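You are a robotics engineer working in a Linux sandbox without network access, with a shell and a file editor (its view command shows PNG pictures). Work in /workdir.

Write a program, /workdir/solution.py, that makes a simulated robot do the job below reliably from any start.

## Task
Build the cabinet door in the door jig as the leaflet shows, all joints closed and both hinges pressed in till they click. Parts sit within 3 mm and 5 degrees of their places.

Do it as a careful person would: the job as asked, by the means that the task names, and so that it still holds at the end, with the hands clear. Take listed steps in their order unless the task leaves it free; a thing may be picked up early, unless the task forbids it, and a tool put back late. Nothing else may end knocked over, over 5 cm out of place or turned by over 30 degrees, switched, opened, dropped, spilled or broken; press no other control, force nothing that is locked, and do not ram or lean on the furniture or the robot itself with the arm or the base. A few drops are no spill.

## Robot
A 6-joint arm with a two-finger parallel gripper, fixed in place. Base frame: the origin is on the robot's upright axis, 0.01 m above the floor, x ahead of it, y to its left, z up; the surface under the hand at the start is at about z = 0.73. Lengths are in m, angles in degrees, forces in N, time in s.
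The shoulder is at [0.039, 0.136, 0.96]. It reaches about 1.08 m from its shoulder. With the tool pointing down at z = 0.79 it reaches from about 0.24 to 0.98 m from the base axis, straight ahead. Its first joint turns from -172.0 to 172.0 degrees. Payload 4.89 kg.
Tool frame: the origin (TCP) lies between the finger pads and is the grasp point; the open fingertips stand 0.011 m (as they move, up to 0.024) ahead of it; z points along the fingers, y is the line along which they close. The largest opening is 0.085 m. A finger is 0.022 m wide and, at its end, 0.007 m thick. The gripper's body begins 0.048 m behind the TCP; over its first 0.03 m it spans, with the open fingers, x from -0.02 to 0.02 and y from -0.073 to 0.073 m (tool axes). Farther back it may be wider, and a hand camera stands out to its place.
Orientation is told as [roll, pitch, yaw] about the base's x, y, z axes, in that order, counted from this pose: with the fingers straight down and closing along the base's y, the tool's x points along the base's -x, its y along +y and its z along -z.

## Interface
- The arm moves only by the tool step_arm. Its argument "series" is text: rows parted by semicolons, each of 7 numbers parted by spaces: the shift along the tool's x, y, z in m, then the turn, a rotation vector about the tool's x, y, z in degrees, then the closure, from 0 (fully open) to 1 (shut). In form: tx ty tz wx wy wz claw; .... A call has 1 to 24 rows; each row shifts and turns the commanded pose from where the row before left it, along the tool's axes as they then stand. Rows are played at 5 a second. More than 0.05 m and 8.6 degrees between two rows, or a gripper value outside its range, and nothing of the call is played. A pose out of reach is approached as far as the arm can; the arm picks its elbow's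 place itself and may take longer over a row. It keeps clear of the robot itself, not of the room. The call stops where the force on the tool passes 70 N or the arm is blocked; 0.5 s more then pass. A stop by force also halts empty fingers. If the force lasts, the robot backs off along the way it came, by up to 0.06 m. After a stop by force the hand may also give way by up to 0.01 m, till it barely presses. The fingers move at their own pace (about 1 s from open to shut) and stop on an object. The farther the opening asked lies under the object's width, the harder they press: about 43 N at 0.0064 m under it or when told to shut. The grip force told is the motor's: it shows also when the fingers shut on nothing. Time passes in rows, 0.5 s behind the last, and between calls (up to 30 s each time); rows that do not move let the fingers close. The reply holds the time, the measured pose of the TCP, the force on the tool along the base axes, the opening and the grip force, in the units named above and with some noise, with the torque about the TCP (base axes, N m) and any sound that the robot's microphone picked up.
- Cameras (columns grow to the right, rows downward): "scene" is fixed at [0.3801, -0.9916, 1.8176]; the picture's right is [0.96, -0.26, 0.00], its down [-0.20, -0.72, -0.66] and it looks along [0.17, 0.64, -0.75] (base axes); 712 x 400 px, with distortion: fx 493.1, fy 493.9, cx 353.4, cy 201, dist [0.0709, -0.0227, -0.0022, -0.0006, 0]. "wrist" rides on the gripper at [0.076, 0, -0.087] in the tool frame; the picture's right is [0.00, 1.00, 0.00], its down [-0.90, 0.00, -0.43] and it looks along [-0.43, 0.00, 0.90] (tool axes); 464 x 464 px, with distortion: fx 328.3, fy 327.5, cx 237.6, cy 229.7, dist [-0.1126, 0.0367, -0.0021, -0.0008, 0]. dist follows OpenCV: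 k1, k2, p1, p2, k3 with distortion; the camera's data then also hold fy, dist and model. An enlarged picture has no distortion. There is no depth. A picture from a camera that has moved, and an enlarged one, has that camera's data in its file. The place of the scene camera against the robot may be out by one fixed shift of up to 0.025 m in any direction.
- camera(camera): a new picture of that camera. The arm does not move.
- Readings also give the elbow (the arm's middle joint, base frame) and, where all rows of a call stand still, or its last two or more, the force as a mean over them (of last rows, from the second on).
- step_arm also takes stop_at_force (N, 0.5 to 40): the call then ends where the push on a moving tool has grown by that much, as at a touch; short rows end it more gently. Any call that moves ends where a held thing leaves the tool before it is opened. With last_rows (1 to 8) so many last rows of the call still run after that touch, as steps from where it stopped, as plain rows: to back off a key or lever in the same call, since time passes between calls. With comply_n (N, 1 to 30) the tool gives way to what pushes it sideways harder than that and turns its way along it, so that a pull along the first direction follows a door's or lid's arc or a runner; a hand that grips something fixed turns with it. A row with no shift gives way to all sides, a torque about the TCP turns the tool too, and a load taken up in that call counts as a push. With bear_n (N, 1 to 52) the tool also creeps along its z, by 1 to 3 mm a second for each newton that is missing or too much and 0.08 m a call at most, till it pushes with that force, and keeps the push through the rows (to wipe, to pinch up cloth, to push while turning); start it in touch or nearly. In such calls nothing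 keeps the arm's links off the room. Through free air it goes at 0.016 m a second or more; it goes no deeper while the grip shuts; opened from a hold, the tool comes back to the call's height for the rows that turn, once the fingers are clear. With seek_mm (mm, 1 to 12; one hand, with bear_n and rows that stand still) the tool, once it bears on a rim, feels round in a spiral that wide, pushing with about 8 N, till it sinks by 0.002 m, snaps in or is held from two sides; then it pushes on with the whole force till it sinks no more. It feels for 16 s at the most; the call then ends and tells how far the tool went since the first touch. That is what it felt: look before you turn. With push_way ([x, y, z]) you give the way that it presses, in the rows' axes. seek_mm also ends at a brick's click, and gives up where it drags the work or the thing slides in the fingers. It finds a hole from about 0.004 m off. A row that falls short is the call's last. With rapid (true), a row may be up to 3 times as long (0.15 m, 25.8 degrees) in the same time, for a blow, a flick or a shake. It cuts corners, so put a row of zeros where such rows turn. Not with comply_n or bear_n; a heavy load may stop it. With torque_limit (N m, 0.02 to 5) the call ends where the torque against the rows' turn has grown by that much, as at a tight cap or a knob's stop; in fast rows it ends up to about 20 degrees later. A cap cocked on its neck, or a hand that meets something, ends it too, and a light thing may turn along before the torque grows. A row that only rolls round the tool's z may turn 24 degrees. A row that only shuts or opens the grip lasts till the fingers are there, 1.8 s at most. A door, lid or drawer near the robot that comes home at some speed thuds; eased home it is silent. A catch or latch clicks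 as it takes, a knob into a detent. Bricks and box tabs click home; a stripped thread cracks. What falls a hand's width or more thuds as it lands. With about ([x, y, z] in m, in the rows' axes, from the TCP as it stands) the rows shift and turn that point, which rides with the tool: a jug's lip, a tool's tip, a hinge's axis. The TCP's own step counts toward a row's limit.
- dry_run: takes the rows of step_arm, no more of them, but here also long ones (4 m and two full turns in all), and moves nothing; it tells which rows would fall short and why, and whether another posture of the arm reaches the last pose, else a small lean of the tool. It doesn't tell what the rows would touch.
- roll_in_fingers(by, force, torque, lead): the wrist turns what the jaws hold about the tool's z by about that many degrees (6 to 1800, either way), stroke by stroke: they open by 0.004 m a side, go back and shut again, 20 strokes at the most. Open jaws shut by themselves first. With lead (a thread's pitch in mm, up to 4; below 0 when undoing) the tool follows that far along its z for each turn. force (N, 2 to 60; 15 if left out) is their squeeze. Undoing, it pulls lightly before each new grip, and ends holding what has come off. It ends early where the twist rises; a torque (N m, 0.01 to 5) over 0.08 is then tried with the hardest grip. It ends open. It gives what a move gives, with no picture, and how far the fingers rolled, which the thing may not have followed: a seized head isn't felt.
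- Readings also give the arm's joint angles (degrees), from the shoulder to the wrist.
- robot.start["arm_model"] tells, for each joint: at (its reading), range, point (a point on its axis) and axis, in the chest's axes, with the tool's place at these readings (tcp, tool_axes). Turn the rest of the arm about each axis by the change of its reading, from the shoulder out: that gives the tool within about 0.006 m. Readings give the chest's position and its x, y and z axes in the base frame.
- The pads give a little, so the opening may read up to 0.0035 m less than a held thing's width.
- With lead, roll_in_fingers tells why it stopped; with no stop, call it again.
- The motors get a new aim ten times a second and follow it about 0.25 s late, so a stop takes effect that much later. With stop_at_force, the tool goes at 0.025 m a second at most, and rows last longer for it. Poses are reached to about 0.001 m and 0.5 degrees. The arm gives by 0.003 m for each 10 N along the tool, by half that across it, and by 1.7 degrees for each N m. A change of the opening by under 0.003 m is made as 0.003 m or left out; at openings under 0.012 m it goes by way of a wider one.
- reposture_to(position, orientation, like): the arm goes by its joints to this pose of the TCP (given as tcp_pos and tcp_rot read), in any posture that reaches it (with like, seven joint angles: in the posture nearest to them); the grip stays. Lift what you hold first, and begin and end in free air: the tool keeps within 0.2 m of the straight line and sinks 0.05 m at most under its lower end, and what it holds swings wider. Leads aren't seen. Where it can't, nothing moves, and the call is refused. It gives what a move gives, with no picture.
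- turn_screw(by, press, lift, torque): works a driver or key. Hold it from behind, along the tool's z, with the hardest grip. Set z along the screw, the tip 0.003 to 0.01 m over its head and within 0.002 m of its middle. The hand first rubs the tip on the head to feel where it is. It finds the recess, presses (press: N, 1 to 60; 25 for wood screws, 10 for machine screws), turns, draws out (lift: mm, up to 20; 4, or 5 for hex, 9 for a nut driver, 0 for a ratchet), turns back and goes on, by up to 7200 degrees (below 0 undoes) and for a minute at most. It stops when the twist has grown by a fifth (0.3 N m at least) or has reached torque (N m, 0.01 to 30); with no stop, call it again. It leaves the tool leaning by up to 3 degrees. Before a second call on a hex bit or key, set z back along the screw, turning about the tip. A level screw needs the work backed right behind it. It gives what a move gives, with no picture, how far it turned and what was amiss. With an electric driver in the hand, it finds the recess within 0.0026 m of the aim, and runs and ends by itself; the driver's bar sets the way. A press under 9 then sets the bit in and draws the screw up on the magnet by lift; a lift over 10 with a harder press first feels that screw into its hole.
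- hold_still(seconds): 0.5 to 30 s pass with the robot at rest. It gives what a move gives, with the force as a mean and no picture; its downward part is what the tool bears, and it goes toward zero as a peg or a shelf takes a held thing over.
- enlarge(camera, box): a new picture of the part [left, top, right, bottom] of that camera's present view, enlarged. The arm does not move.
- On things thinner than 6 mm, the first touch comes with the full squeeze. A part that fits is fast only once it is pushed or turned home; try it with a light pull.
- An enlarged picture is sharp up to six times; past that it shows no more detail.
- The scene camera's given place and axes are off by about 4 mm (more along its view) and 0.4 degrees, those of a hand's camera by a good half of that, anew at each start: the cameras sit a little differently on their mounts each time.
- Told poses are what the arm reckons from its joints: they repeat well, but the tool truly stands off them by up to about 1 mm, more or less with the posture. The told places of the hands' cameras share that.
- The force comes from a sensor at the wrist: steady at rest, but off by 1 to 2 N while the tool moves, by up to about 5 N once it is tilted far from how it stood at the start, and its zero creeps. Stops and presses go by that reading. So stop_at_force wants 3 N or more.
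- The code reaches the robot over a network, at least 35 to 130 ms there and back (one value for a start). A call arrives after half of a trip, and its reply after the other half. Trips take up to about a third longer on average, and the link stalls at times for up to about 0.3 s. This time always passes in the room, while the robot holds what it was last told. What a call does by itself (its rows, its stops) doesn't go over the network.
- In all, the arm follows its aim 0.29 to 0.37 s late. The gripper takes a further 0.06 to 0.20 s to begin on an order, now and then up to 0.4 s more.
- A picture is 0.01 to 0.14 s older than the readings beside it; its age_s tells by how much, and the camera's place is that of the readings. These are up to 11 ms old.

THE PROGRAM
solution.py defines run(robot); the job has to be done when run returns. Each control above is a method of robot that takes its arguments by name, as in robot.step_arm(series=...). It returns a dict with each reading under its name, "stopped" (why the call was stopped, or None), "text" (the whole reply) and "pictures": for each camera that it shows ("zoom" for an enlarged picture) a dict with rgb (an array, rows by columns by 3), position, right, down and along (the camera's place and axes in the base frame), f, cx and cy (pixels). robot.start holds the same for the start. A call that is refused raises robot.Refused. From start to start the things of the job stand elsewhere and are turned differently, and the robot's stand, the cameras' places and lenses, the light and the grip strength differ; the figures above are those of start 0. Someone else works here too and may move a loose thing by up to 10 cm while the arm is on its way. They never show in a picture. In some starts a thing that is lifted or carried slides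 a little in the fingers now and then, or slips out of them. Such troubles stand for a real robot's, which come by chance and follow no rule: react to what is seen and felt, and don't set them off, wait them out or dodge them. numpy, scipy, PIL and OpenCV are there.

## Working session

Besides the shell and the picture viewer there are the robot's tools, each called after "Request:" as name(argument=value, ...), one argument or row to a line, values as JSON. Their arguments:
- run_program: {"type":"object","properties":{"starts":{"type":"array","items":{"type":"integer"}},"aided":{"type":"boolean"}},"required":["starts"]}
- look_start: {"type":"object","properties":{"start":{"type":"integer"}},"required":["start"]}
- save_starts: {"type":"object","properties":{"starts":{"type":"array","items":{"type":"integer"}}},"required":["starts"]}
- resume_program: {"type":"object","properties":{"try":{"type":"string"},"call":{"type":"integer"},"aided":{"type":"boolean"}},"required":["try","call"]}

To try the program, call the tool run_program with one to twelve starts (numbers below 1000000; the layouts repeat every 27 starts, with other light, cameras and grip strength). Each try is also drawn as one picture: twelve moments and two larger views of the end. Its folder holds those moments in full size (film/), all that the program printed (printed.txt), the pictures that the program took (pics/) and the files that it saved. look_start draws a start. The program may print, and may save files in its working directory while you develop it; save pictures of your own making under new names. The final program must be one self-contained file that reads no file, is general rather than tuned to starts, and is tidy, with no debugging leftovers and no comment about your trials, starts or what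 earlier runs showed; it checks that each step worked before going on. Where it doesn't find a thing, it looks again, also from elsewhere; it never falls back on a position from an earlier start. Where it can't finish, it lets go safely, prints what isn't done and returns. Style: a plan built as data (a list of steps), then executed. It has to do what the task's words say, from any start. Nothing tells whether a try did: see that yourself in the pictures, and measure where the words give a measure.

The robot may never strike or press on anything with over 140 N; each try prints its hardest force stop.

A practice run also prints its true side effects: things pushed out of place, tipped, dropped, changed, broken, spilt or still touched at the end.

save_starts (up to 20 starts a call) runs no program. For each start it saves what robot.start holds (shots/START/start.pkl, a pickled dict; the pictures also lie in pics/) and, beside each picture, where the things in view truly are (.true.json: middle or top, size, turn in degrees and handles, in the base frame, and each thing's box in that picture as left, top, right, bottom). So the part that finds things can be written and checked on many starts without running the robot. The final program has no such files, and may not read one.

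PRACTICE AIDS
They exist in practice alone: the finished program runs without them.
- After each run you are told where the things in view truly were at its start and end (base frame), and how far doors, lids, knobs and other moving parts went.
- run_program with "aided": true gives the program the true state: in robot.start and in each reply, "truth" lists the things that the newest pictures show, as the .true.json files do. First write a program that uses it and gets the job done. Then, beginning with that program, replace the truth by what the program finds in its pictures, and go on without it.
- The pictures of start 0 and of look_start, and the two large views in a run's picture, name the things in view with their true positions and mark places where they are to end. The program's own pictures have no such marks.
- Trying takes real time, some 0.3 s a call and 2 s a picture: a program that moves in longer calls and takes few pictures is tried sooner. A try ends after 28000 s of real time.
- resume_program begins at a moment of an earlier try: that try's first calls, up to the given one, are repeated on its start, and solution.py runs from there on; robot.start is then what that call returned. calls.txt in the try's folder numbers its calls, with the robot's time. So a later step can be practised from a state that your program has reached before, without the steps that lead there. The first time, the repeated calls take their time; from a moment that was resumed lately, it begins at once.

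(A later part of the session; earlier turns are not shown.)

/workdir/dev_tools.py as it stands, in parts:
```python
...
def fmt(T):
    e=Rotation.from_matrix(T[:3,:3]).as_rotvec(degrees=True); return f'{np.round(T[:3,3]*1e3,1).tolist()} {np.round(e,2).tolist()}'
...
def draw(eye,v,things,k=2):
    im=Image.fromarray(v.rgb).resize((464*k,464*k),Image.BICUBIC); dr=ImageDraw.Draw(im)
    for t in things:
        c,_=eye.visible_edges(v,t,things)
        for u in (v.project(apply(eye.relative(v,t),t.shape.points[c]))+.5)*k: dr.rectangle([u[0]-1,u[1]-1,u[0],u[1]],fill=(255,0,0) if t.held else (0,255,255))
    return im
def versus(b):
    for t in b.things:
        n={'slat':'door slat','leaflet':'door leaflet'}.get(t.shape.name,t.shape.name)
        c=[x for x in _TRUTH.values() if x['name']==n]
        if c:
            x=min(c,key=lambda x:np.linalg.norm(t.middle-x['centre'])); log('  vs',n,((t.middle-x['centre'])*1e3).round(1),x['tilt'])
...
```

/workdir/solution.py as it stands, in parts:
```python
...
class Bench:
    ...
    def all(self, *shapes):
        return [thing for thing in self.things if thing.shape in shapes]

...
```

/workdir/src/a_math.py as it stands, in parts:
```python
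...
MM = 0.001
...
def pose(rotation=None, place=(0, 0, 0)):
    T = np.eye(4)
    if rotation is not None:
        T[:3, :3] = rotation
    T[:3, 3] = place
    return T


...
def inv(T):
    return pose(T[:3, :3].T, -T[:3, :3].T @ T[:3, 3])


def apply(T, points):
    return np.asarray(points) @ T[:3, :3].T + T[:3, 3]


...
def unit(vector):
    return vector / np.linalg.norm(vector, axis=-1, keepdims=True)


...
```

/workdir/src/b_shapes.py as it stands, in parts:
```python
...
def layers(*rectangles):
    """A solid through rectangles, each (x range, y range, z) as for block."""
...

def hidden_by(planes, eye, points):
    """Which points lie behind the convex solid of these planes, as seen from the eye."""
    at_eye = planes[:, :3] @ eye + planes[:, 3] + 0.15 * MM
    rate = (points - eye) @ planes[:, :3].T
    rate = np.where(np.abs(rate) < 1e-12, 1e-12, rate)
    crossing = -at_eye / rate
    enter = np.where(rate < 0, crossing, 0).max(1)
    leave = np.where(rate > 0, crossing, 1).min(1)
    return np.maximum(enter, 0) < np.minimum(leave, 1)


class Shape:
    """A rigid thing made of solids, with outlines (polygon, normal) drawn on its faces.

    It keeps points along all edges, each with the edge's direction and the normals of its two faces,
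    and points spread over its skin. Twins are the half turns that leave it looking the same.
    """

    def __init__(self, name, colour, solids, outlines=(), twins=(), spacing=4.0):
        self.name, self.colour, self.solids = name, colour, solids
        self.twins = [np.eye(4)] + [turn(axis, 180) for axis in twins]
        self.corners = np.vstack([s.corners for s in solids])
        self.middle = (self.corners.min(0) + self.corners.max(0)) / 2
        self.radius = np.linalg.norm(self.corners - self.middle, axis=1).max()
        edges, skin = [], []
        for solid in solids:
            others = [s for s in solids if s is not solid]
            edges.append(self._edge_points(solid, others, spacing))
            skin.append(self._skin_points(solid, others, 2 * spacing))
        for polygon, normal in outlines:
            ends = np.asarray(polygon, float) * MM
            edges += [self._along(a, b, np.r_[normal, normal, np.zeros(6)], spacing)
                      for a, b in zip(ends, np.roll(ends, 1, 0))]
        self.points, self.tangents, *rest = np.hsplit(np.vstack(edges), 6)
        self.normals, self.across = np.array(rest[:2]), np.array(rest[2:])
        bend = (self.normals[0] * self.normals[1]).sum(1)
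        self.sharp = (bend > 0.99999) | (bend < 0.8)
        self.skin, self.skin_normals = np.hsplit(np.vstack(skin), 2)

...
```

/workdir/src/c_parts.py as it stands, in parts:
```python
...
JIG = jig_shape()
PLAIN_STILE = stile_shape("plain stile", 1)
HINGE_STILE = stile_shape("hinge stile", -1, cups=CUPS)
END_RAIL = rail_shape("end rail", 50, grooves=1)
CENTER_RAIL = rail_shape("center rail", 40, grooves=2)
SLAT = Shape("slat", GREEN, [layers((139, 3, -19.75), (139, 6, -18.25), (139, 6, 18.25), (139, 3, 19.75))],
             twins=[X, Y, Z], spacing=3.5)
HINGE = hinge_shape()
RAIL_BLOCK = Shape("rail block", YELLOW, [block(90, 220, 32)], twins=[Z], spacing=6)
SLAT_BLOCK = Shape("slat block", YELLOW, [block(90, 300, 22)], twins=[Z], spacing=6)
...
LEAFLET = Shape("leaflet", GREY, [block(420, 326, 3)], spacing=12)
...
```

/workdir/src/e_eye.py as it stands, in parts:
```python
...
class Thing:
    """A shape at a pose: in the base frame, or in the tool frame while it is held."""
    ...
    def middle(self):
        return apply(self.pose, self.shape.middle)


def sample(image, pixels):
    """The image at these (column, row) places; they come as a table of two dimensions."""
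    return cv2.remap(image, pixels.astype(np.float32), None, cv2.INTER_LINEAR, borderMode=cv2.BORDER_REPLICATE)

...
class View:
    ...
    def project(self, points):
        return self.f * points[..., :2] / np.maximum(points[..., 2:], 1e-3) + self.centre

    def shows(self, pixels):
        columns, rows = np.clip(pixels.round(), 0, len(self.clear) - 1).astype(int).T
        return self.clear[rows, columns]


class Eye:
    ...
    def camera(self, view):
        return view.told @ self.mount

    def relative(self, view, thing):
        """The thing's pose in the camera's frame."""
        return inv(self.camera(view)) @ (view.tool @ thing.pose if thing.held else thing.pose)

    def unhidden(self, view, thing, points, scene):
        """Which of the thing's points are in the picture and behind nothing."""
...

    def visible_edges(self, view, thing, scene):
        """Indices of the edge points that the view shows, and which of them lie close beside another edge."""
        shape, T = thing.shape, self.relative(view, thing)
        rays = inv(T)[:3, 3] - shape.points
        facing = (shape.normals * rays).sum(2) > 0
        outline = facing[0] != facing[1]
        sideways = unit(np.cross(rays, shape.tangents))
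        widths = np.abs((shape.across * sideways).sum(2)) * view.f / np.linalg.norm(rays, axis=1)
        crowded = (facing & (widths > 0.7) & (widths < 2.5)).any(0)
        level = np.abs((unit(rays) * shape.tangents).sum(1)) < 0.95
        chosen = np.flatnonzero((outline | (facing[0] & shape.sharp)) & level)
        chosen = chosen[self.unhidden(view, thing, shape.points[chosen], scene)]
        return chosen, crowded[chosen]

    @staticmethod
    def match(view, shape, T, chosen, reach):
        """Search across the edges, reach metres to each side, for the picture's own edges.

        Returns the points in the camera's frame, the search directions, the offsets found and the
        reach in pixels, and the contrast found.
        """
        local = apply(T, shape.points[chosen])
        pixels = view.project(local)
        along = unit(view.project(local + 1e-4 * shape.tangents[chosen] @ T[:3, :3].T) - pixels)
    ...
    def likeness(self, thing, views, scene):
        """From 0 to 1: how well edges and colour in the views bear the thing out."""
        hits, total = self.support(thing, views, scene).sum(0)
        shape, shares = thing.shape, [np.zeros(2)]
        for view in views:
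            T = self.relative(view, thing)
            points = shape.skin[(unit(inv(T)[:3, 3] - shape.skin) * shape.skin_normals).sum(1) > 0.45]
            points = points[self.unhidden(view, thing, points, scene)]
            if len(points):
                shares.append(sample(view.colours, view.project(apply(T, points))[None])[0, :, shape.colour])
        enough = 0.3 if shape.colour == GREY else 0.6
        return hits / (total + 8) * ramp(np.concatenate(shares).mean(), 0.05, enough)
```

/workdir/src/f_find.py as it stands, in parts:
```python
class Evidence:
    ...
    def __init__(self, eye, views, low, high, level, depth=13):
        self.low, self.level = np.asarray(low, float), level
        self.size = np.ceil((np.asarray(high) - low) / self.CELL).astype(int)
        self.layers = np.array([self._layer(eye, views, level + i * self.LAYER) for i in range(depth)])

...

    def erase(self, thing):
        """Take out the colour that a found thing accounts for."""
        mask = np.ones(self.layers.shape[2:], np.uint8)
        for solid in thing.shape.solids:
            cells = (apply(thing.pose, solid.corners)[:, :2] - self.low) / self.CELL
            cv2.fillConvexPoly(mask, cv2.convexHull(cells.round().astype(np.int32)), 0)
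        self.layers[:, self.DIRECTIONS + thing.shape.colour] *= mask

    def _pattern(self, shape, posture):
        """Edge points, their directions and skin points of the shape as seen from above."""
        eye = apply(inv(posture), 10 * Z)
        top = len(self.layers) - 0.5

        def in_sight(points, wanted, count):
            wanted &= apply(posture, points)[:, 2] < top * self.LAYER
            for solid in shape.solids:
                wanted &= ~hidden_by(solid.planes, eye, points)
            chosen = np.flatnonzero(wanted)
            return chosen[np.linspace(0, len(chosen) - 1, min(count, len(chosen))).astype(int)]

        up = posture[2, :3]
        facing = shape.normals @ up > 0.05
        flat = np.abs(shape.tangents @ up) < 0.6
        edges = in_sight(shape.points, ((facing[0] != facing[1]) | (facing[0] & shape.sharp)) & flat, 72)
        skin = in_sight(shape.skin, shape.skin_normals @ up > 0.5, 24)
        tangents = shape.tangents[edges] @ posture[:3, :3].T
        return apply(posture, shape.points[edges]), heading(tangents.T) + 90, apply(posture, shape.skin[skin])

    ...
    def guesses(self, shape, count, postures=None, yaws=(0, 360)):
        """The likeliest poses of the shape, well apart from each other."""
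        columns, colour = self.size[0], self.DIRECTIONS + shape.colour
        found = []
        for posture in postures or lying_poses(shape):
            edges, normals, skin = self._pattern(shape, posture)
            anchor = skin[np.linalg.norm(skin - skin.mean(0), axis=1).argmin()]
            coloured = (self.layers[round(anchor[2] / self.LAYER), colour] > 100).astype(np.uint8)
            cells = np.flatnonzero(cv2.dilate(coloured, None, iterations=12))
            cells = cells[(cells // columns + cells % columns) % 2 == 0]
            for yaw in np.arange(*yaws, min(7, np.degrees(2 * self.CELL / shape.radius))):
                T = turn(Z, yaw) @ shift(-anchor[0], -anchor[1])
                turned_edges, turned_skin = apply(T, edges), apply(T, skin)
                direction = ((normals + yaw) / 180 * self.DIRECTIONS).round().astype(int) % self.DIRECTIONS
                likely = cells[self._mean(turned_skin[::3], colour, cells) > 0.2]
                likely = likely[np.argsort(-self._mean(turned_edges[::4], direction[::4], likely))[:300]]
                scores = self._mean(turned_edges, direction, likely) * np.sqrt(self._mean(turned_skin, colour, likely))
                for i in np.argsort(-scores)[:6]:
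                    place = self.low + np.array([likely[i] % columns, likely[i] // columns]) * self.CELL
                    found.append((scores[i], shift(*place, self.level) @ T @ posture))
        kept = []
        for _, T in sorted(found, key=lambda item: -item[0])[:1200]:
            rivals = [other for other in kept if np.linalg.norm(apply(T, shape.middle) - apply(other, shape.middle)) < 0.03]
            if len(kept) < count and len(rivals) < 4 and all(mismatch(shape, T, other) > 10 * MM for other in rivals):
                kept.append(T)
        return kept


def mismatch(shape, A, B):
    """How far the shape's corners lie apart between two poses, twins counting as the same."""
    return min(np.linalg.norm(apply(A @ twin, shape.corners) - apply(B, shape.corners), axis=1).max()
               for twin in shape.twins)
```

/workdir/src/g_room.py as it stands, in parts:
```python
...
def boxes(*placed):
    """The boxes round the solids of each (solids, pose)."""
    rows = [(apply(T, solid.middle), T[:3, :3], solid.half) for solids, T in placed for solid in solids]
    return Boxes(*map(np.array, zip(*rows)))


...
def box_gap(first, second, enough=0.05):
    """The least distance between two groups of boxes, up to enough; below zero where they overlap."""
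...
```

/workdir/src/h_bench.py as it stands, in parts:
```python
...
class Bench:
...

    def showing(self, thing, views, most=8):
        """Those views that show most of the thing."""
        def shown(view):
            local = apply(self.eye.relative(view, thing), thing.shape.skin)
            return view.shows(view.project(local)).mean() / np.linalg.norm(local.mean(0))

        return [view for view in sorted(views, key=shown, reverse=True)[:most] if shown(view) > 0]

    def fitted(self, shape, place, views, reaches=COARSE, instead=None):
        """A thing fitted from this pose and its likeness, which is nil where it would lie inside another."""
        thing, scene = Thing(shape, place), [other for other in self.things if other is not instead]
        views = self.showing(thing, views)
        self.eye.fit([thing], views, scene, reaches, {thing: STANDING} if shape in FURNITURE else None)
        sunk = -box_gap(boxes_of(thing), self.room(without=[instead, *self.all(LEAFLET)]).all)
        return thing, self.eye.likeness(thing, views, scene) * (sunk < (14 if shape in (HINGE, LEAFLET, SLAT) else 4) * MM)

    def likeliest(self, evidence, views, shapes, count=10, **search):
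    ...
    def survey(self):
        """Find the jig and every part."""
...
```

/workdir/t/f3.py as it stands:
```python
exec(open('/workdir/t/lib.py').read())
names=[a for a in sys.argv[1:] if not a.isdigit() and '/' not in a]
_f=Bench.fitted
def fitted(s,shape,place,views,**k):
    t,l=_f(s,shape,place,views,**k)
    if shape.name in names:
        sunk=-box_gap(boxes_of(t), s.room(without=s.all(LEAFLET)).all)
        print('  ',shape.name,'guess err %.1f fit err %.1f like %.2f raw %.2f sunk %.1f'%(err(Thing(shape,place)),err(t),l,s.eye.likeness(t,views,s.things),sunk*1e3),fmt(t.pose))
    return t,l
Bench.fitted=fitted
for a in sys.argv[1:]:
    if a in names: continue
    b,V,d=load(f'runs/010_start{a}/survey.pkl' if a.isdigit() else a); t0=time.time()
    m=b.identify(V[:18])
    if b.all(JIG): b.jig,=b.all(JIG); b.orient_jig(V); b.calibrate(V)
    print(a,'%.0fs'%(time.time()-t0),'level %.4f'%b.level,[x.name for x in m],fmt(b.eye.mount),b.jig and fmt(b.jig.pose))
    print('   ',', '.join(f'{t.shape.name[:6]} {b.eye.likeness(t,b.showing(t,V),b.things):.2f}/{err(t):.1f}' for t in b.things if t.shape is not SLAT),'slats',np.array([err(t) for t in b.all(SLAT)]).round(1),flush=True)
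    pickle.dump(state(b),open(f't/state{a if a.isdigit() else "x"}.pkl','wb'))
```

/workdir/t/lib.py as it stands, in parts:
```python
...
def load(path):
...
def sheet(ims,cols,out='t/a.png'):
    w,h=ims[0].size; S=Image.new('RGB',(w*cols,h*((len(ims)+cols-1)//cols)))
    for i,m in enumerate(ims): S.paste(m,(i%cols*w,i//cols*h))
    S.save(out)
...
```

```bash
cd /workdir && cat >> t/lib.py <<'EOF'
SHAPES={s.name:s for s in (JIG,PLAIN_STILE,HINGE_STILE,END_RAIL,CENTER_RAIL,SLAT,HINGE,RAIL_BLOCK,SLAT_BLOCK,LEAFLET)}
def restore(b,st):
    b.things=[]
    for n,p,h,s in st['things']:
        t=Thing(SHAPES[n],p); t.held=h; t.seat=s; b.things.append(t)
    b.level,b.tint,b.area,b.eye.mount=st['level'],st['tint'],st['area'],st['mount']; b.jig,=b.all(JIG)
EOF
cat > t/x.py <<'EOF'
exec(open('/workdir/t/lib.py').read())
ims=[]
for s,sh,k in ((3,PLAIN_STILE,0),(4,HINGE_STILE,0),(2,HINGE,0),(11,END_RAIL,0)):
    b,V,d=load(f'runs/010_start{s}/survey.pkl'); restore(b,pickle.load(open(f't/state{s}.pkl','rb')))
    t=b.all(sh)[k]; print(s,fmt(t.pose))
    if s==2: versus(b)
    for v in b.showing(t,V,3):
        c=(v.project(apply(b.eye.relative(v,t),t.shape.middle))*3).astype(int)
        ims.append(draw(b.eye,v,b.things,3).crop((c[0]-300,c[1]-200,c[0]+300,c[1]+200)))
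sheet(ims,3)
EOF
python3 t/x.py
```

```text
3 [599.4, -103.0, 774.3] [0.03, 0.01, 92.61]
4 [598.3, -219.5, 744.8] [-66.87, -66.87, 70.85]
2 [1218.7, 54.4, 766.5] [156.15, -3.14, 72.25]
[0 1s]   vs hinge stile [-1.8 -0.1 -0.8] 0
[0 1s]   vs plain stile [-1.1  0.4 -1.6] 0
[0 1s]   vs rail block [-1.6  0.5 -1.9] 0
[0 1s]   vs slat block [-0.5  0.3 -1.3] 0
[0 1s]   vs door slat [-0.4  0.4 -1.7] 0
[0 1s]   vs door slat [-0.6  0.6 -1.4] 0
[0 1s]   vs door slat [-0.4 -0.5 -2.2] 0
[0 1s]   vs door slat [-0.3  0.1 -1.9] 0
[0 1s]   vs door slat [-0.5  0.9 -0.9] 0
[0 1s]   vs door slat [-0.8  0.4 -0.6] 0
[0 1s]   vs door slat [-1.1  0.8 -1.1] 0
[0 1s]   vs door slat [-0.8  0.2 -0.5] 0
[0 1s]   vs door leaflet [-14.3   2.6  10.7] 0
[0 1s]   vs end rail [-0.6  0.9 -1.7] 92
[0 1s]   vs end rail [-0.7  1.3 -1.7] 90
[0 1s]   vs center rail [-1.3  0.3 -2.2] 90
[0 1s]   vs cup hinge [282.6 -59.3  20.3] 106
[0 1s]   vs cup hinge [-1.1  1.2 -2. ] 106
11 [830.6, 27.1, 772.3] [-86.21, -28.33, 23.96]
```

View /workdir/t/a.png

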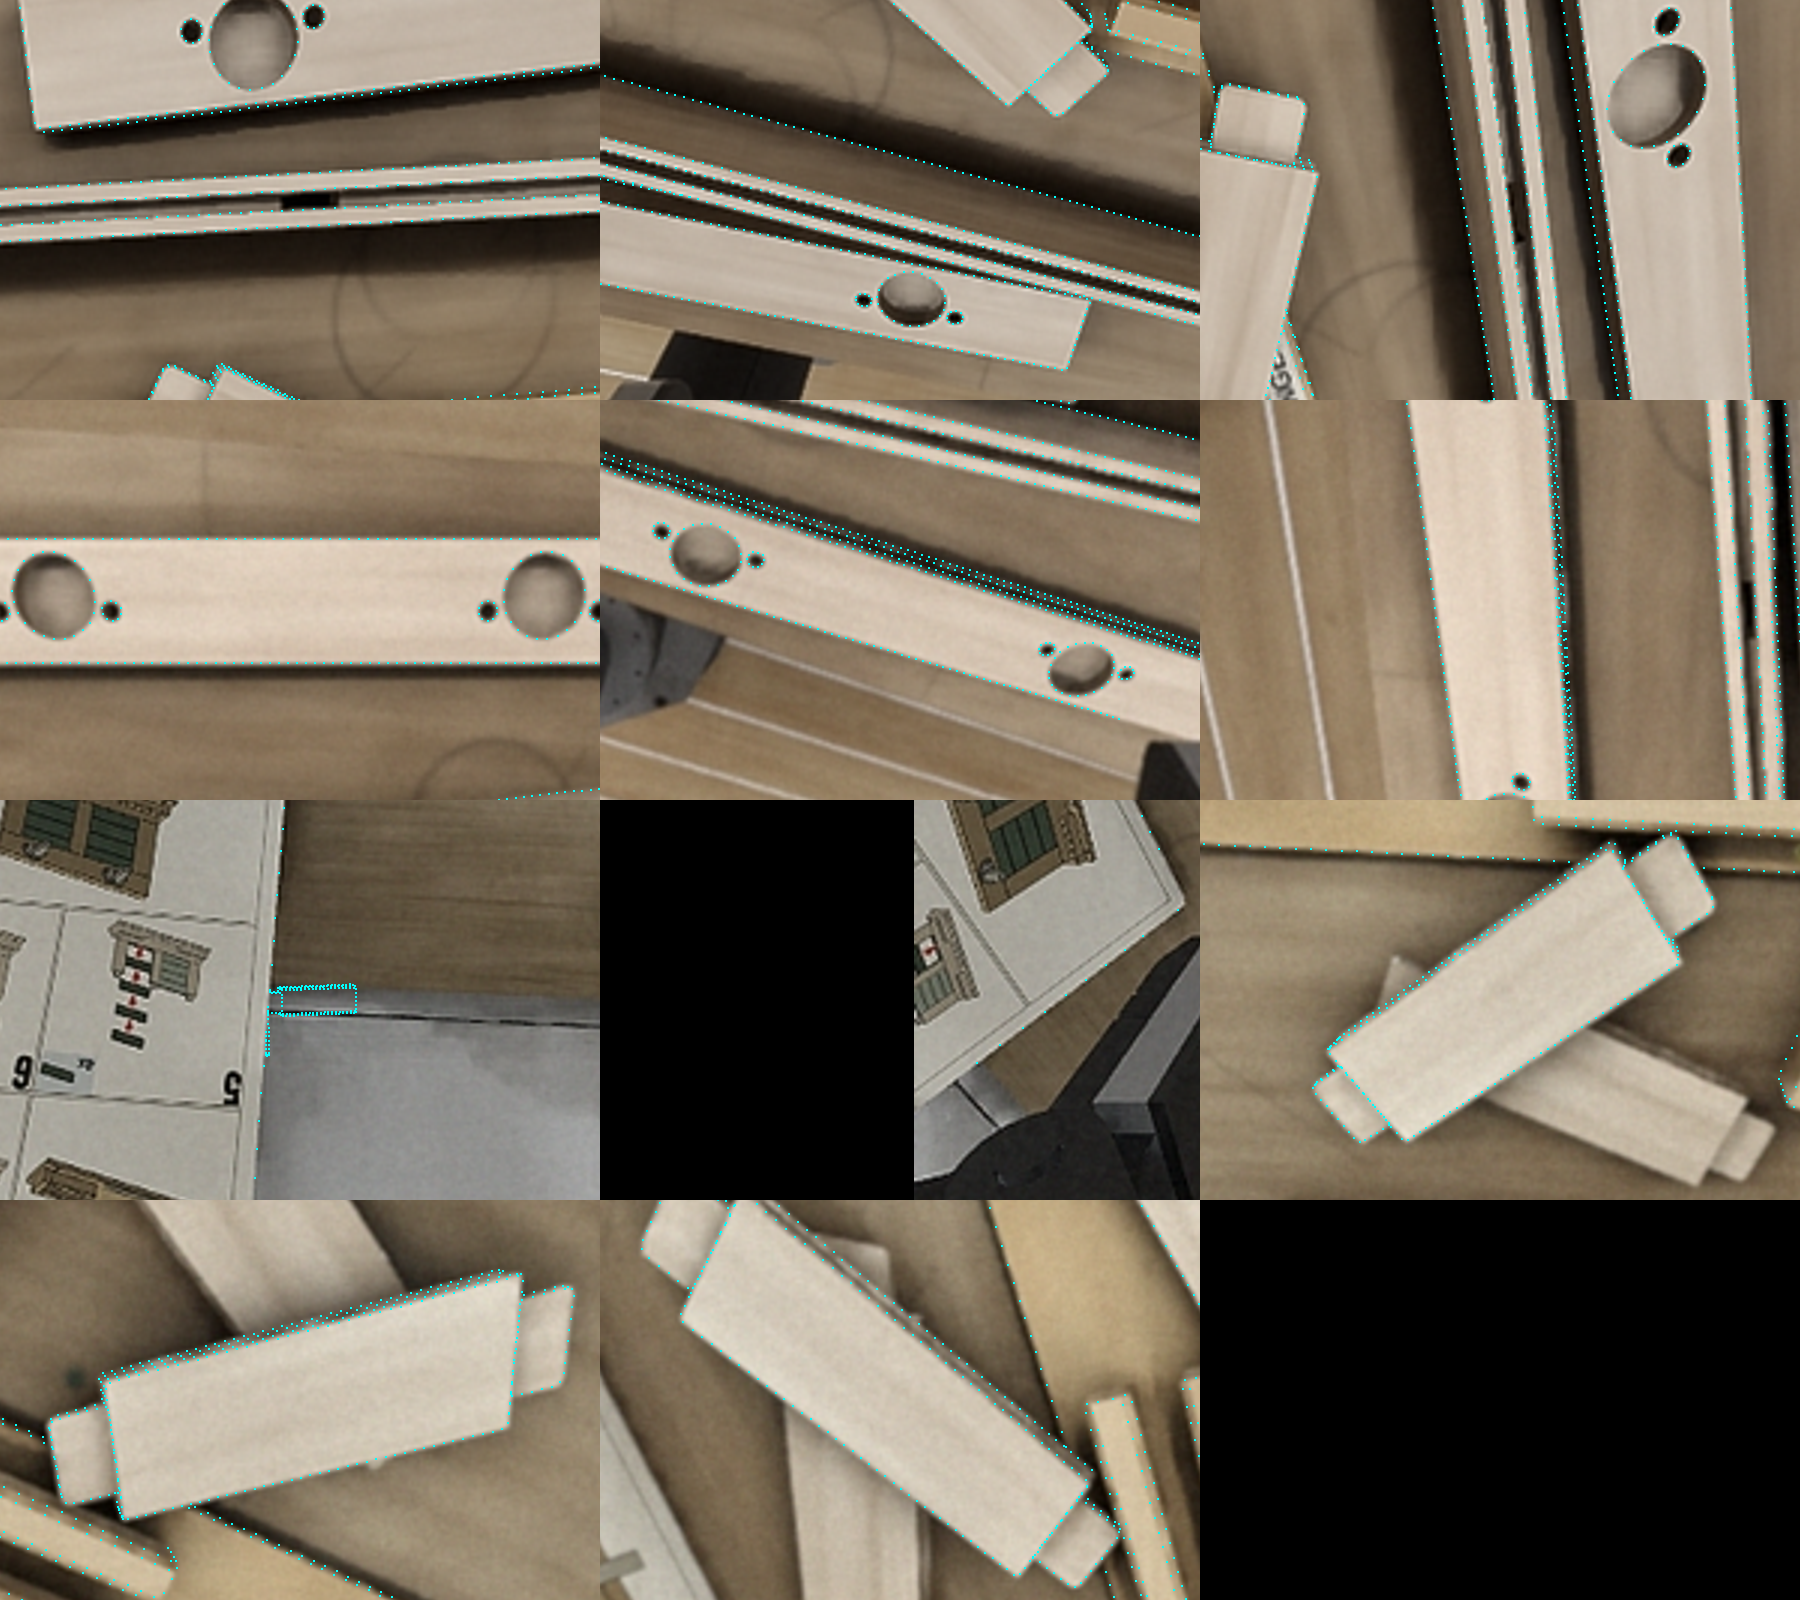

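```bash
cd /workdir && python3 - <<'EOF'
p='src/f_find.py'; s=open(p).read()
a=s.index('    def erase'); e=s.index('    def _pattern')
s=s[:a]+'''    def erase(self, thing):
        """Take out the edges and the colour that a found thing accounts for; others may still lie under it."""
        mask = np.zeros(self.layers.shape[2:], np.uint8)
        for solid in thing.shape.solids:
            cells = (apply(thing.pose, solid.corners)[:, :2] - self.low) / self.CELL
            cv2.fillConvexPoly(mask, cv2.convexHull(cells.round().astype(np.int32)), 1)
        covered = cv2.dilate(mask, None) > 0
        top = round((apply(thing.pose, thing.shape.corners)[:, 2].max() - self.level) / self.LAYER)
        if thing.shape is not JIG:
            self.layers[:top + 2, :self.DIRECTIONS, covered] = 30
        self.layers[:top + 2, self.DIRECTIONS + thing.shape.colour, covered] = 45

'''+s[e:]
open(p,'w').write(s)
p='src/h_bench.py'; s=open(p).read()
s=s.replace('''        return thing, self.eye.likeness(thing, views, scene) * (sunk < (14 if shape in (HINGE, LEAFLET, SLAT) else 4) * MM)
''','''        possible = sunk < (14 if shape in (HINGE, LEAFLET, SLAT) else 4) * MM
        return thing, self.eye.likeness(thing, views, scene) * possible * min(1, len(views) / wanted)
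''').replace('''        views = self.showing(thing, views)
        self.eye.fit''','''        views, wanted = self.showing(thing, views), min(3, len(views))
        self.eye.fit''')
s=s.replace('''            local = apply(self.eye.relative(view, thing), thing.shape.skin)
            return view.shows(view.project(local)).mean() / np.linalg.norm(local.mean(0))

        return [view for view in sorted(views, key=shown, reverse=True)[:most] if shown(view) > 0]
''','''            share = self.eye.unhidden(view, Thing(NOTHING, thing.pose), marks, self.all(LEAFLET)).mean()
            return (share > 0.15) * share / np.linalg.norm(self.eye.camera(view)[:3, 3] - thing.middle)

        marks = thing.shape.skin[::len(thing.shape.skin) // 40 + 1]
        shares = [shown(view) for view in views]
        return [views[i] for i in np.argsort(shares)[::-1][:most] if shares[i] > 0]
''')
open(p,'w').write(s)
EOF
sed -n '/def unhidden/,/return seen/p' src/e_eye.py
```

```text
    def unhidden(self, view, thing, points, scene):
        """Which of the thing's points are in the picture and behind nothing."""
        local = apply(self.relative(view, thing), points)
        seen = view.shows(view.project(local)) & (local[:, 2] > 0.03)
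        toward = unit(local.mean(0)) if len(local) else Z
        for other in {thing, *scene}:
            T = self.relative(view, other)
            middle = apply(T, other.shape.middle)
            if not seen.any() or np.linalg.norm(np.cross(middle, toward)) > other.shape.radius + 1.5 * thing.shape.radius:
                continue
            back = inv(T)
            for solid in other.shape.solids:
                seen[seen] = ~hidden_by(solid.planes, back[:3, 3], apply(back, local[seen]))
        return seen
```

```bash
cd /workdir && python3 - <<'EOF'
p='src/e_eye.py'; s=open(p).read()
a=s.index('    def unhidden'); e=s.index('    def visible_edges')
s=s[:a]+'''    def unhidden(self, view, thing, points, scene):
        """Which of the thing's points are in the picture and behind nothing of the scene."""
        camera = self.camera(view)
        eye, points = camera[:3, 3], apply(thing.place(view.tool), points)
        local = apply(inv(camera), points)
        seen = view.shows(view.project(local)) & (local[:, 2] > 0.03)
        rays = unit(points - eye)
        for other in scene:
            T = other.place(view.tool)
            toward = apply(T, other.shape.middle) - eye
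            near = seen & ((rays @ toward) ** 2 > toward @ toward - other.shape.radius ** 2)
            if near.any():
                back = inv(T)
                seen[near] = ~other.shape.hides(apply(back, eye), apply(back, points[near]))
        return seen

'''+s[e:]
s=s.replace('self.unhidden(view, thing, shape.points[chosen], scene)','self.unhidden(view, thing, shape.points[chosen], {thing, *scene})')
s=s.replace('self.unhidden(view, thing, points, scene)]','self.unhidden(view, thing, points, {thing, *scene})]')
s=s.replace('(view.tool @ thing.pose if thing.held else thing.pose)','thing.place(view.tool)')
s=s.replace('''        return apply(self.pose, self.shape.middle)
''','''        return apply(self.pose, self.shape.middle)

    def place(self, tool):
        """Its pose in the base frame while the tool has this pose."""
        return tool @ self.pose if self.held else self.pose
''')
open(p,'w').write(s)
p='src/b_shapes.py'; s=open(p).read()
a=s.index('def hidden_by'); e=s.index('class Shape')
s=s[:a]+s[e:]
s=s.replace('''    @staticmethod
    def _along(''','''    def hides(self, eye, points):
        """Which points lie behind the shape, as seen from the eye."""
        at_eye = self.planes[:, :3] @ eye + self.planes[:, 3] + 0.15 * MM
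        rate = (points - eye) @ self.planes[:, :3].T + 1e-12
        crossing = -at_eye / rate
        enter = np.maximum.reduceat(np.where(rate < 0, crossing, 0), self.first_planes, axis=1)
        leave = np.minimum.reduceat(np.where(rate > 0, crossing, 1), self.first_planes, axis=1)
        return (np.maximum(enter, 0) < np.minimum(leave, 1)).any(1)

    @staticmethod
    def _along(''')
s=s.replace('''        edges, skin = [], []
''','''        self.planes = np.vstack([s.planes for s in solids])
        self.first_planes = np.cumsum([0] + [len(s.planes) for s in solids[:-1]])
        edges, skin = [], []
''')
open(p,'w').write(s)
p='src/f_find.py'; s=open(p).read()
s=s.replace('''            wanted &= apply(posture, points)[:, 2] < top * self.LAYER
            for solid in shape.solids:
                wanted &= ~hidden_by(solid.planes, eye, points)
            chosen = np.flatnonzero(wanted)
''','''            chosen = np.flatnonzero(wanted & (apply(posture, points)[:, 2] < top * self.LAYER) & ~shape.hides(eye, points))
''')
open(p,'w').write(s)
p='src/h_bench.py'; s=open(p).read()
s=s.replace('''                        for solid in other.shape.solids:
                            hidden |= hidden_by(solid.planes, apply(back, eye), apply(back, marks))
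''','''                        hidden |= other.shape.hides(apply(back, eye), apply(back, marks))
''')
s=s.replace('def showing(self, thing, views, most=8):','def showing(self, thing, views, scene, most=8):').replace('self.eye.unhidden(view, Thing(NOTHING, thing.pose), marks, self.all(LEAFLET))','self.eye.unhidden(view, thing, marks, scene)').replace('self.showing(thing, views), min','self.showing(thing, views, scene), min')
open(p,'w').write(s)
p='t/f3.py'; s=open(p).read()
s=s.replace('b.showing(t,V)','b.showing(t,V,[o for o in b.things if o is not t])'); open(p,'w').write(s)
EOF
export OMP_NUM_THREADS=1 OPENBLAS_NUM_THREADS=1; (python3 t/f3.py 0 1 2 3 4 5 > t/o1.txt 2>&1 &  python3 t/f3.py 6 7 8 9 10 11 > t/o2.txt 2>&1; wait); cat t/o1.txt t/o2.txt | cut -c1-235
```

```text
0 42s level 0.7310 [] [-1.6, 0.0, -2.7] [0.06, 0.07, -0.01] [758.2, -105.6, 743.0] [0.0, 0.0, -87.28]
    hinge  0.87/0.7, plain  0.95/1.9, door j 0.72/0.0, rail b 0.86/1.0, slat b 0.14/1.4, leafle 0.96/19.6, end ra 0.92/0.6, end ra 0.89/1.4, center 0.75/1.1, cup hi 0.74/1.6, cup hi 0.69/1.2 slats [1.2 1.3 1.2 1.7 1.4 1.1 0.7 0.8]
1 47s level 0.7295 [] [0.8, 1.1, -2.3] [0.1, 0.31, -0.08] [756.3, -48.4, 741.5] [-0.0, -0.0, -84.56]
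    hinge  0.96/1.0, plain  0.97/0.4, door j 0.68/0.0, rail b 0.91/0.8, slat b 0.00/1.4, leafle 0.78/7.6, end ra 0.92/0.9, center 0.83/1.0, end ra 0.82/2.0, cup hi 0.74/1.5, cup hi 0.74/1.9 slats [1.9 1.1 1.5 1.5 2.2 1.2 1.7 1.4]
2 41s level 0.7314 [] [-0.3, 0.4, -2.1] [0.05, 0.13, 0.01] [771.3, -251.5, 743.4] [-0.0, 0.0, -94.57]
    hinge  0.96/2.0, plain  0.96/1.9, door j 0.75/0.0, rail b 0.93/2.5, slat b 0.00/1.4, leafle 0.94/17.9, end ra 0.87/2.0, end ra 0.84/2.3, center 0.79/2.6, cup hi 0.78/2.6, cup hi 0.71/2.6 slats [1.8 1.7 2.3 2.  1.4 1.1 1.8 1. ]
3 37s level 0.7491 [] [1.8, -1.8, 1.8] [-0.08, 0.18, 0.1] [735.0, -73.3, 761.1] [-0.0, 0.0, -85.19]
    hinge  0.89/0.7, plain  0.73/0.5, door j 0.54/0.0, rail b 0.93/0.4, slat b 0.07/0.0, leafle 0.74/8.0, end ra 0.87/0.6, end ra 0.83/1.0, center 0.82/0.4, cup hi 0.76/1.7, cup hi 0.75/1.4 slats [0.3 0.8 0.2 0.9 0.8 0.8 0.8 0.8]
4 38s level 0.7358 [] [0.6, -0.0, 3.1] [-0.14, -0.05, -0.05] [806.7, -189.5, 747.7] [0.0, 0.0, -93.34]
    hinge  0.79/0.6, plain  0.96/1.1, door j 0.57/0.0, rail b 0.93/1.1, slat b 0.00/1.2, leafle 0.84/0.0, center 0.87/0.6, end ra 0.86/1.2, end ra 0.83/0.6, cup hi 0.71/1.1, cup hi 0.66/1.0 slats [1.  1.  0.9 1.2 0.9 1.  1.6 1. ]
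5 41s level 0.7331 [] [2.3, -0.3, -1.9] [-0.04, -0.21, -0.16] [826.4, -105.5, 745.1] [-0.0, 0.0, -89.47]
    hinge  0.93/0.4, plain  0.99/1.2, door j 0.53/0.0, rail b 0.90/1.6, slat b 0.03/1.2, leafle 0.95/0.0, end ra 0.94/1.3, end ra 0.90/1.5, center 0.89/1.0, cup hi 0.77/1.5, cup hi 0.74/2.2 slats [2.3 1.8 2.1 2.4 2.6 1.9 1.8 1.9]
6 49s level 0.7357 [] [0.5, 0.4, -2.3] [0.02, 0.27, 0.12] [752.9, -278.2, 747.6] [-0.0, -0.0, -95.85]
    hinge  0.93/2.1, plain  0.96/2.2, door j 0.49/0.0, rail b 0.93/2.7, slat b 0.00/2.8, leafle 0.94/18.7, end ra 0.88/2.3, end ra 0.88/2.4, center 0.77/2.1, cup hi 0.75/2.2, cup hi 0.70/2.4 slats [2.5 2.4 3.8 3.3 2.8 2.1 2.2 3.5]
7 39s level 0.7438 [] [-1.1, 0.3, -4.3] [0.05, -0.18, -0.13] [853.8, -54.3, 755.7] [-0.0, 0.01, -86.24]
    hinge  0.96/1.3, plain  0.98/1.3, door j 0.57/0.0, rail b 0.92/2.1, slat b 0.11/2.0, leafle 0.83/0.0, end ra 0.89/2.0, end ra 0.88/1.5, center 0.83/1.3, cup hi 0.82/2.8, cup hi 0.74/2.9 slats [2.3 2.4 1.9 2.1 2.1 2.1 2.4 2.1]
8 41s level 0.7350 [] [-0.3, 1.6, -3.7] [0.12, 0.01, 0.28] [855.1, -159.1, 746.9] [-0.01, 0.0, -96.35]
    hinge  0.92/1.0, plain  0.98/1.2, door j 0.71/0.0, rail b 0.86/0.5, slat b 0.01/0.9, leafle 0.86/0.0, end ra 0.93/0.9, end ra 0.85/0.5, center 0.74/0.7, cup hi 0.71/1.5, cup hi 0.69/1.0 slats [0.6 0.2 0.8 1.  0.7 1.  1.2 0.8]
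9 41s level 0.7295 [] [2.6, -0.5, -1.4] [-0.06, 0.32, -0.54] [709.2, -130.1, 741.5] [0.0, 0.0, -90.63]
    hinge  0.99/1.7, plain  0.76/1.8, door j 0.76/0.0, rail b 0.92/1.8, slat b 0.00/0.4, leafle 0.83/12.1, end ra 0.96/1.8, end ra 0.94/1.8, center 0.77/2.4, cup hi 0.75/1.3, cup hi 0.73/2.0 slats [1.4 1.3 1.8 1.5 1.4 1.4 2.1 1.7]
10 42s level 0.7446 [] [-1.8, 1.3, -3.6] [0.01, 0.14, -0.1] [794.3, -117.6, 756.6] [-0.0, 0.0, -93.75]
    hinge  0.93/1.3, plain  0.98/1.7, door j 0.51/0.0, rail b 0.90/1.7, slat b 0.00/0.9, leafle 0.77/6.2, end ra 0.87/1.4, end ra 0.87/0.6, center 0.83/1.3, cup hi 0.76/1.4, cup hi 0.73/1.1 slats [0.8 1.  0.5 0.9 0.4 1.  0.7 0.5]
11 43s level 0.7440 ['end rail'] [-0.3, 0.3, -8.4] [-0.21, -0.29, 0.09] [730.1, -38.2, 755.9] [0.0, 0.0, -92.51]
    hinge  0.93/1.7, plain  0.96/2.2, door j 0.57/0.0, rail b 0.90/2.1, slat b 0.00/1.6, leafle 0.70/0.0, end ra 0.86/1.8, center 0.84/1.9, cup hi 0.70/1.4, cup hi 0.69/2.5 slats [0.9 1.  1.1 1.3 1.  0.8 1.1 0.7]
```

```bash
cd /workdir && python3 t/f3.py 11 "end rail" 2>&1 | tail -12 | cut -c1-150
```

```text
   end rail guess err 252.3 fit err 252.3 like 0.00 raw 0.47 sunk 17.7 [599.3, -75.9, 779.8] [-63.94, 72.57, 65.06]
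   end rail guess err 262.1 fit err 262.8 like 0.00 raw 0.48 sunk 18.1 [596.8, -94.9, 778.0] [-64.01, 72.41, 65.01]
   end rail guess err 243.3 fit err 245.2 like 0.00 raw 0.70 sunk 17.8 [600.8, -61.2, 773.7] [74.07, 66.3, -74.16]
   end rail guess err 226.1 fit err 227.8 like 0.00 raw 0.70 sunk 17.9 [606.0, -15.3, 773.7] [74.19, 66.14, -74.06]
   end rail guess err 231.0 fit err 232.4 like 0.00 raw 0.53 sunk 18.0 [604.3, -29.1, 776.3] [73.96, 66.31, -74.27]
   end rail guess err 233.8 fit err 235.7 like 0.00 raw 0.78 sunk 18.2 [603.1, -37.8, 772.6] [73.97, 66.15, -74.14]
   end rail guess err 218.5 fit err 219.7 like 0.00 raw 0.52 sunk 19.9 [611.8, 1.6, 778.3] [65.24, 64.04, -74.38]
   end rail guess err 256.5 fit err 257.8 like 0.00 raw 0.46 sunk 18.9 [599.9, -90.2, 777.6] [78.76, 67.42, -74.45]
   end rail guess err 214.9 fit err 216.3 like 0.00 raw 0.52 sunk 21.0 [613.8, 24.5, 776.9] [64.24, 63.86, -74.82]
   end rail guess err 219.8 fit err 219.8 like 0.00 raw 0.35 sunk 29.9 [610.7, 14.0, 779.0] [-54.71, 74.97, 57.32]
11 42s level 0.7440 ['end rail'] [-0.3, 0.3, -8.4] [-0.21, -0.29, 0.09] [730.1, -38.2, 755.9] [0.0, 0.0, -92.51]
    hinge  0.93/1.7, plain  0.96/2.2, door j 0.57/0.0, rail b 0.90/2.1, slat b 0.00/1.6, leafle 0.70/0.0, end ra 0.86/1.8, center 0.84/1.9, cup hi 0.7
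```

```bash
cd /workdir && python3 - <<'EOF'
p='src/f_find.py'; s=open(p).read()
s=s.replace('''        self.low, self.level = np.asarray(low, float), level
''','''        self.low, self.level, self.taken = np.asarray(low, float), level, []
''')
s=s.replace('''        mask = np.zeros(self.layers.shape[2:], np.uint8)
''','''        self.taken.append((thing.shape.solids, thing.pose))
        mask = np.zeros(self.layers.shape[2:], np.uint8)
''')
a=s.index('        kept = []'); e=s.index('def mismatch')
s=s[:a]+'''        kept, taken = [], boxes(*self.taken) if self.taken else None
        for _, T in sorted(found, key=lambda item: -item[0])[:2500]:
            rivals = [other for other in kept if np.linalg.norm(apply(T, shape.middle) - apply(other, shape.middle)) < 0.03]
            if len(rivals) < 4 and all(mismatch(shape, T, other) > 10 * MM for other in rivals):
                if taken is None or box_gap(boxes((shape.solids[:3], T)), taken) > -overlap_allowed(shape) - 4 * MM:
                    kept.append(T)
            if len(kept) == count:
                break
        return kept


def overlap_allowed(shape):
    """How deep the boxes of a thing may seem to lie in those of others."""
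    return (14 if shape in (HINGE, LEAFLET, SLAT, SLAT_BLOCK) else 4) * MM


'''+s[e:]
open(p,'w').write(s)
p='src/h_bench.py'; s=open(p).read()
s=s.replace('''        possible = sunk < (14 if shape in (HINGE, LEAFLET, SLAT) else 4) * MM
''','').replace('* possible *','* (sunk < overlap_allowed(shape)) *')
open(p,'w').write(s)
EOF
export OMP_NUM_THREADS=1 OPENBLAS_NUM_THREADS=1; (python3 t/f3.py 11 > t/o1.txt 2>&1 &  python3 t/f3.py 1 > t/o2.txt 2>&1; wait); cat t/o1.txt t/o2.txt | cut -c1-235
```

```text
11 42s level 0.7438 [] [0.0, 0.3, -8.3] [-0.2, -0.33, 0.08] [730.1, -38.2, 755.7] [0.0, 0.0, -92.52]
    hinge  0.93/1.6, plain  0.96/2.0, door j 0.57/0.0, rail b 0.90/1.8, slat b 0.00/1.6, leafle 0.70/0.0, end ra 0.86/1.7, center 0.83/1.7, end ra 0.70/499.2, cup hi 0.70/1.4, cup hi 0.69/2.5 slats [0.9 0.9 1.  1.2 0.9 0.7 1.  0.8]
1 43s level 0.7295 [] [0.8, 1.1, -2.3] [0.1, 0.31, -0.08] [756.3, -48.4, 741.5] [-0.0, -0.0, -84.56]
    hinge  0.96/1.0, plain  0.97/0.4, door j 0.68/0.0, rail b 0.91/0.8, slat b 0.00/1.4, leafle 0.78/7.6, end ra 0.92/0.9, center 0.83/1.0, end ra 0.82/2.0, cup hi 0.74/1.5, cup hi 0.74/1.9 slats [1.9 1.1 1.5 1.5 2.2 1.2 1.7 1.4]
```

```bash
cd /workdir && python3 t/f3.py 11 "end rail" 2>&1 | tail -12 | head -10 | cut -c1-150; cat > t/x.py <<'EOF'
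exec(open('/workdir/t/lib.py').read())
ims=[]
b,V,d=load(f'runs/010_start11/survey.pkl'); restore(b,pickle.load(open(f't/state11.pkl','rb')))
t=b.all(END_RAIL)[1]; print(fmt(t.pose))
for v in b.showing(t,V,[],3):
    c=(v.project(apply(b.eye.relative(v,t),t.shape.middle))*2).astype(int)
    ims.append(draw(b.eye,v,b.things,2).crop((c[0]-200,c[1]-200,c[0]+200,c[1]+200)))
sheet(ims,3)
EOF
python3 t/x.py
```

```text
   end rail guess err 348.9 fit err 354.6 like 0.00 raw 0.67 sunk 18.4 [526.6, -156.8, 753.9] [-89.53, 5.38, -1.74]
   end rail guess err 340.5 fit err 342.0 like 0.00 raw 0.50 sunk 15.6 [530.3, -138.3, 759.8] [-89.84, -1.71, -8.93]
   end rail guess err 294.5 fit err 298.3 like 0.00 raw 0.62 sunk 19.2 [536.8, -26.8, 754.2] [-89.21, 7.55, 0.3]
   end rail guess err 295.2 fit err 297.8 like 0.00 raw 0.29 sunk 6.7 [543.0, -53.5, 766.3] [-89.74, 7.66, 0.67]
   end rail guess err 319.6 fit err 322.5 like 0.00 raw 0.71 sunk 19.6 [531.1, -93.8, 753.2] [-89.54, 6.59, -0.53]
   end rail guess err 304.5 fit err 308.7 like 0.00 raw 0.62 sunk 18.3 [534.4, -61.4, 754.7] [-89.63, 7.69, 0.69]
   end rail guess err 526.6 fit err 510.2 like 0.62 raw 0.62 sunk -12.6 [1157.6, 478.0, 782.9] [-81.29, 45.87, 40.06]
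   end rail guess err 291.5 fit err 292.4 like 0.00 raw 0.33 sunk 5.6 [544.9, -38.7, 767.4] [-89.67, 7.85, 0.82]
   end rail guess err 286.6 fit err 289.2 like 0.00 raw 0.28 sunk 6.1 [545.3, -24.8, 767.0] [-89.47, 7.75, 0.69]
   end rail guess err 506.8 fit err 484.9 like 0.61 raw 0.61 sunk -15.5 [1146.6, 454.1, 790.6] [-82.18, 51.16, 35.42]
[1149.3, 469.6, 790.0] [-81.62, 45.61, 39.85]
```

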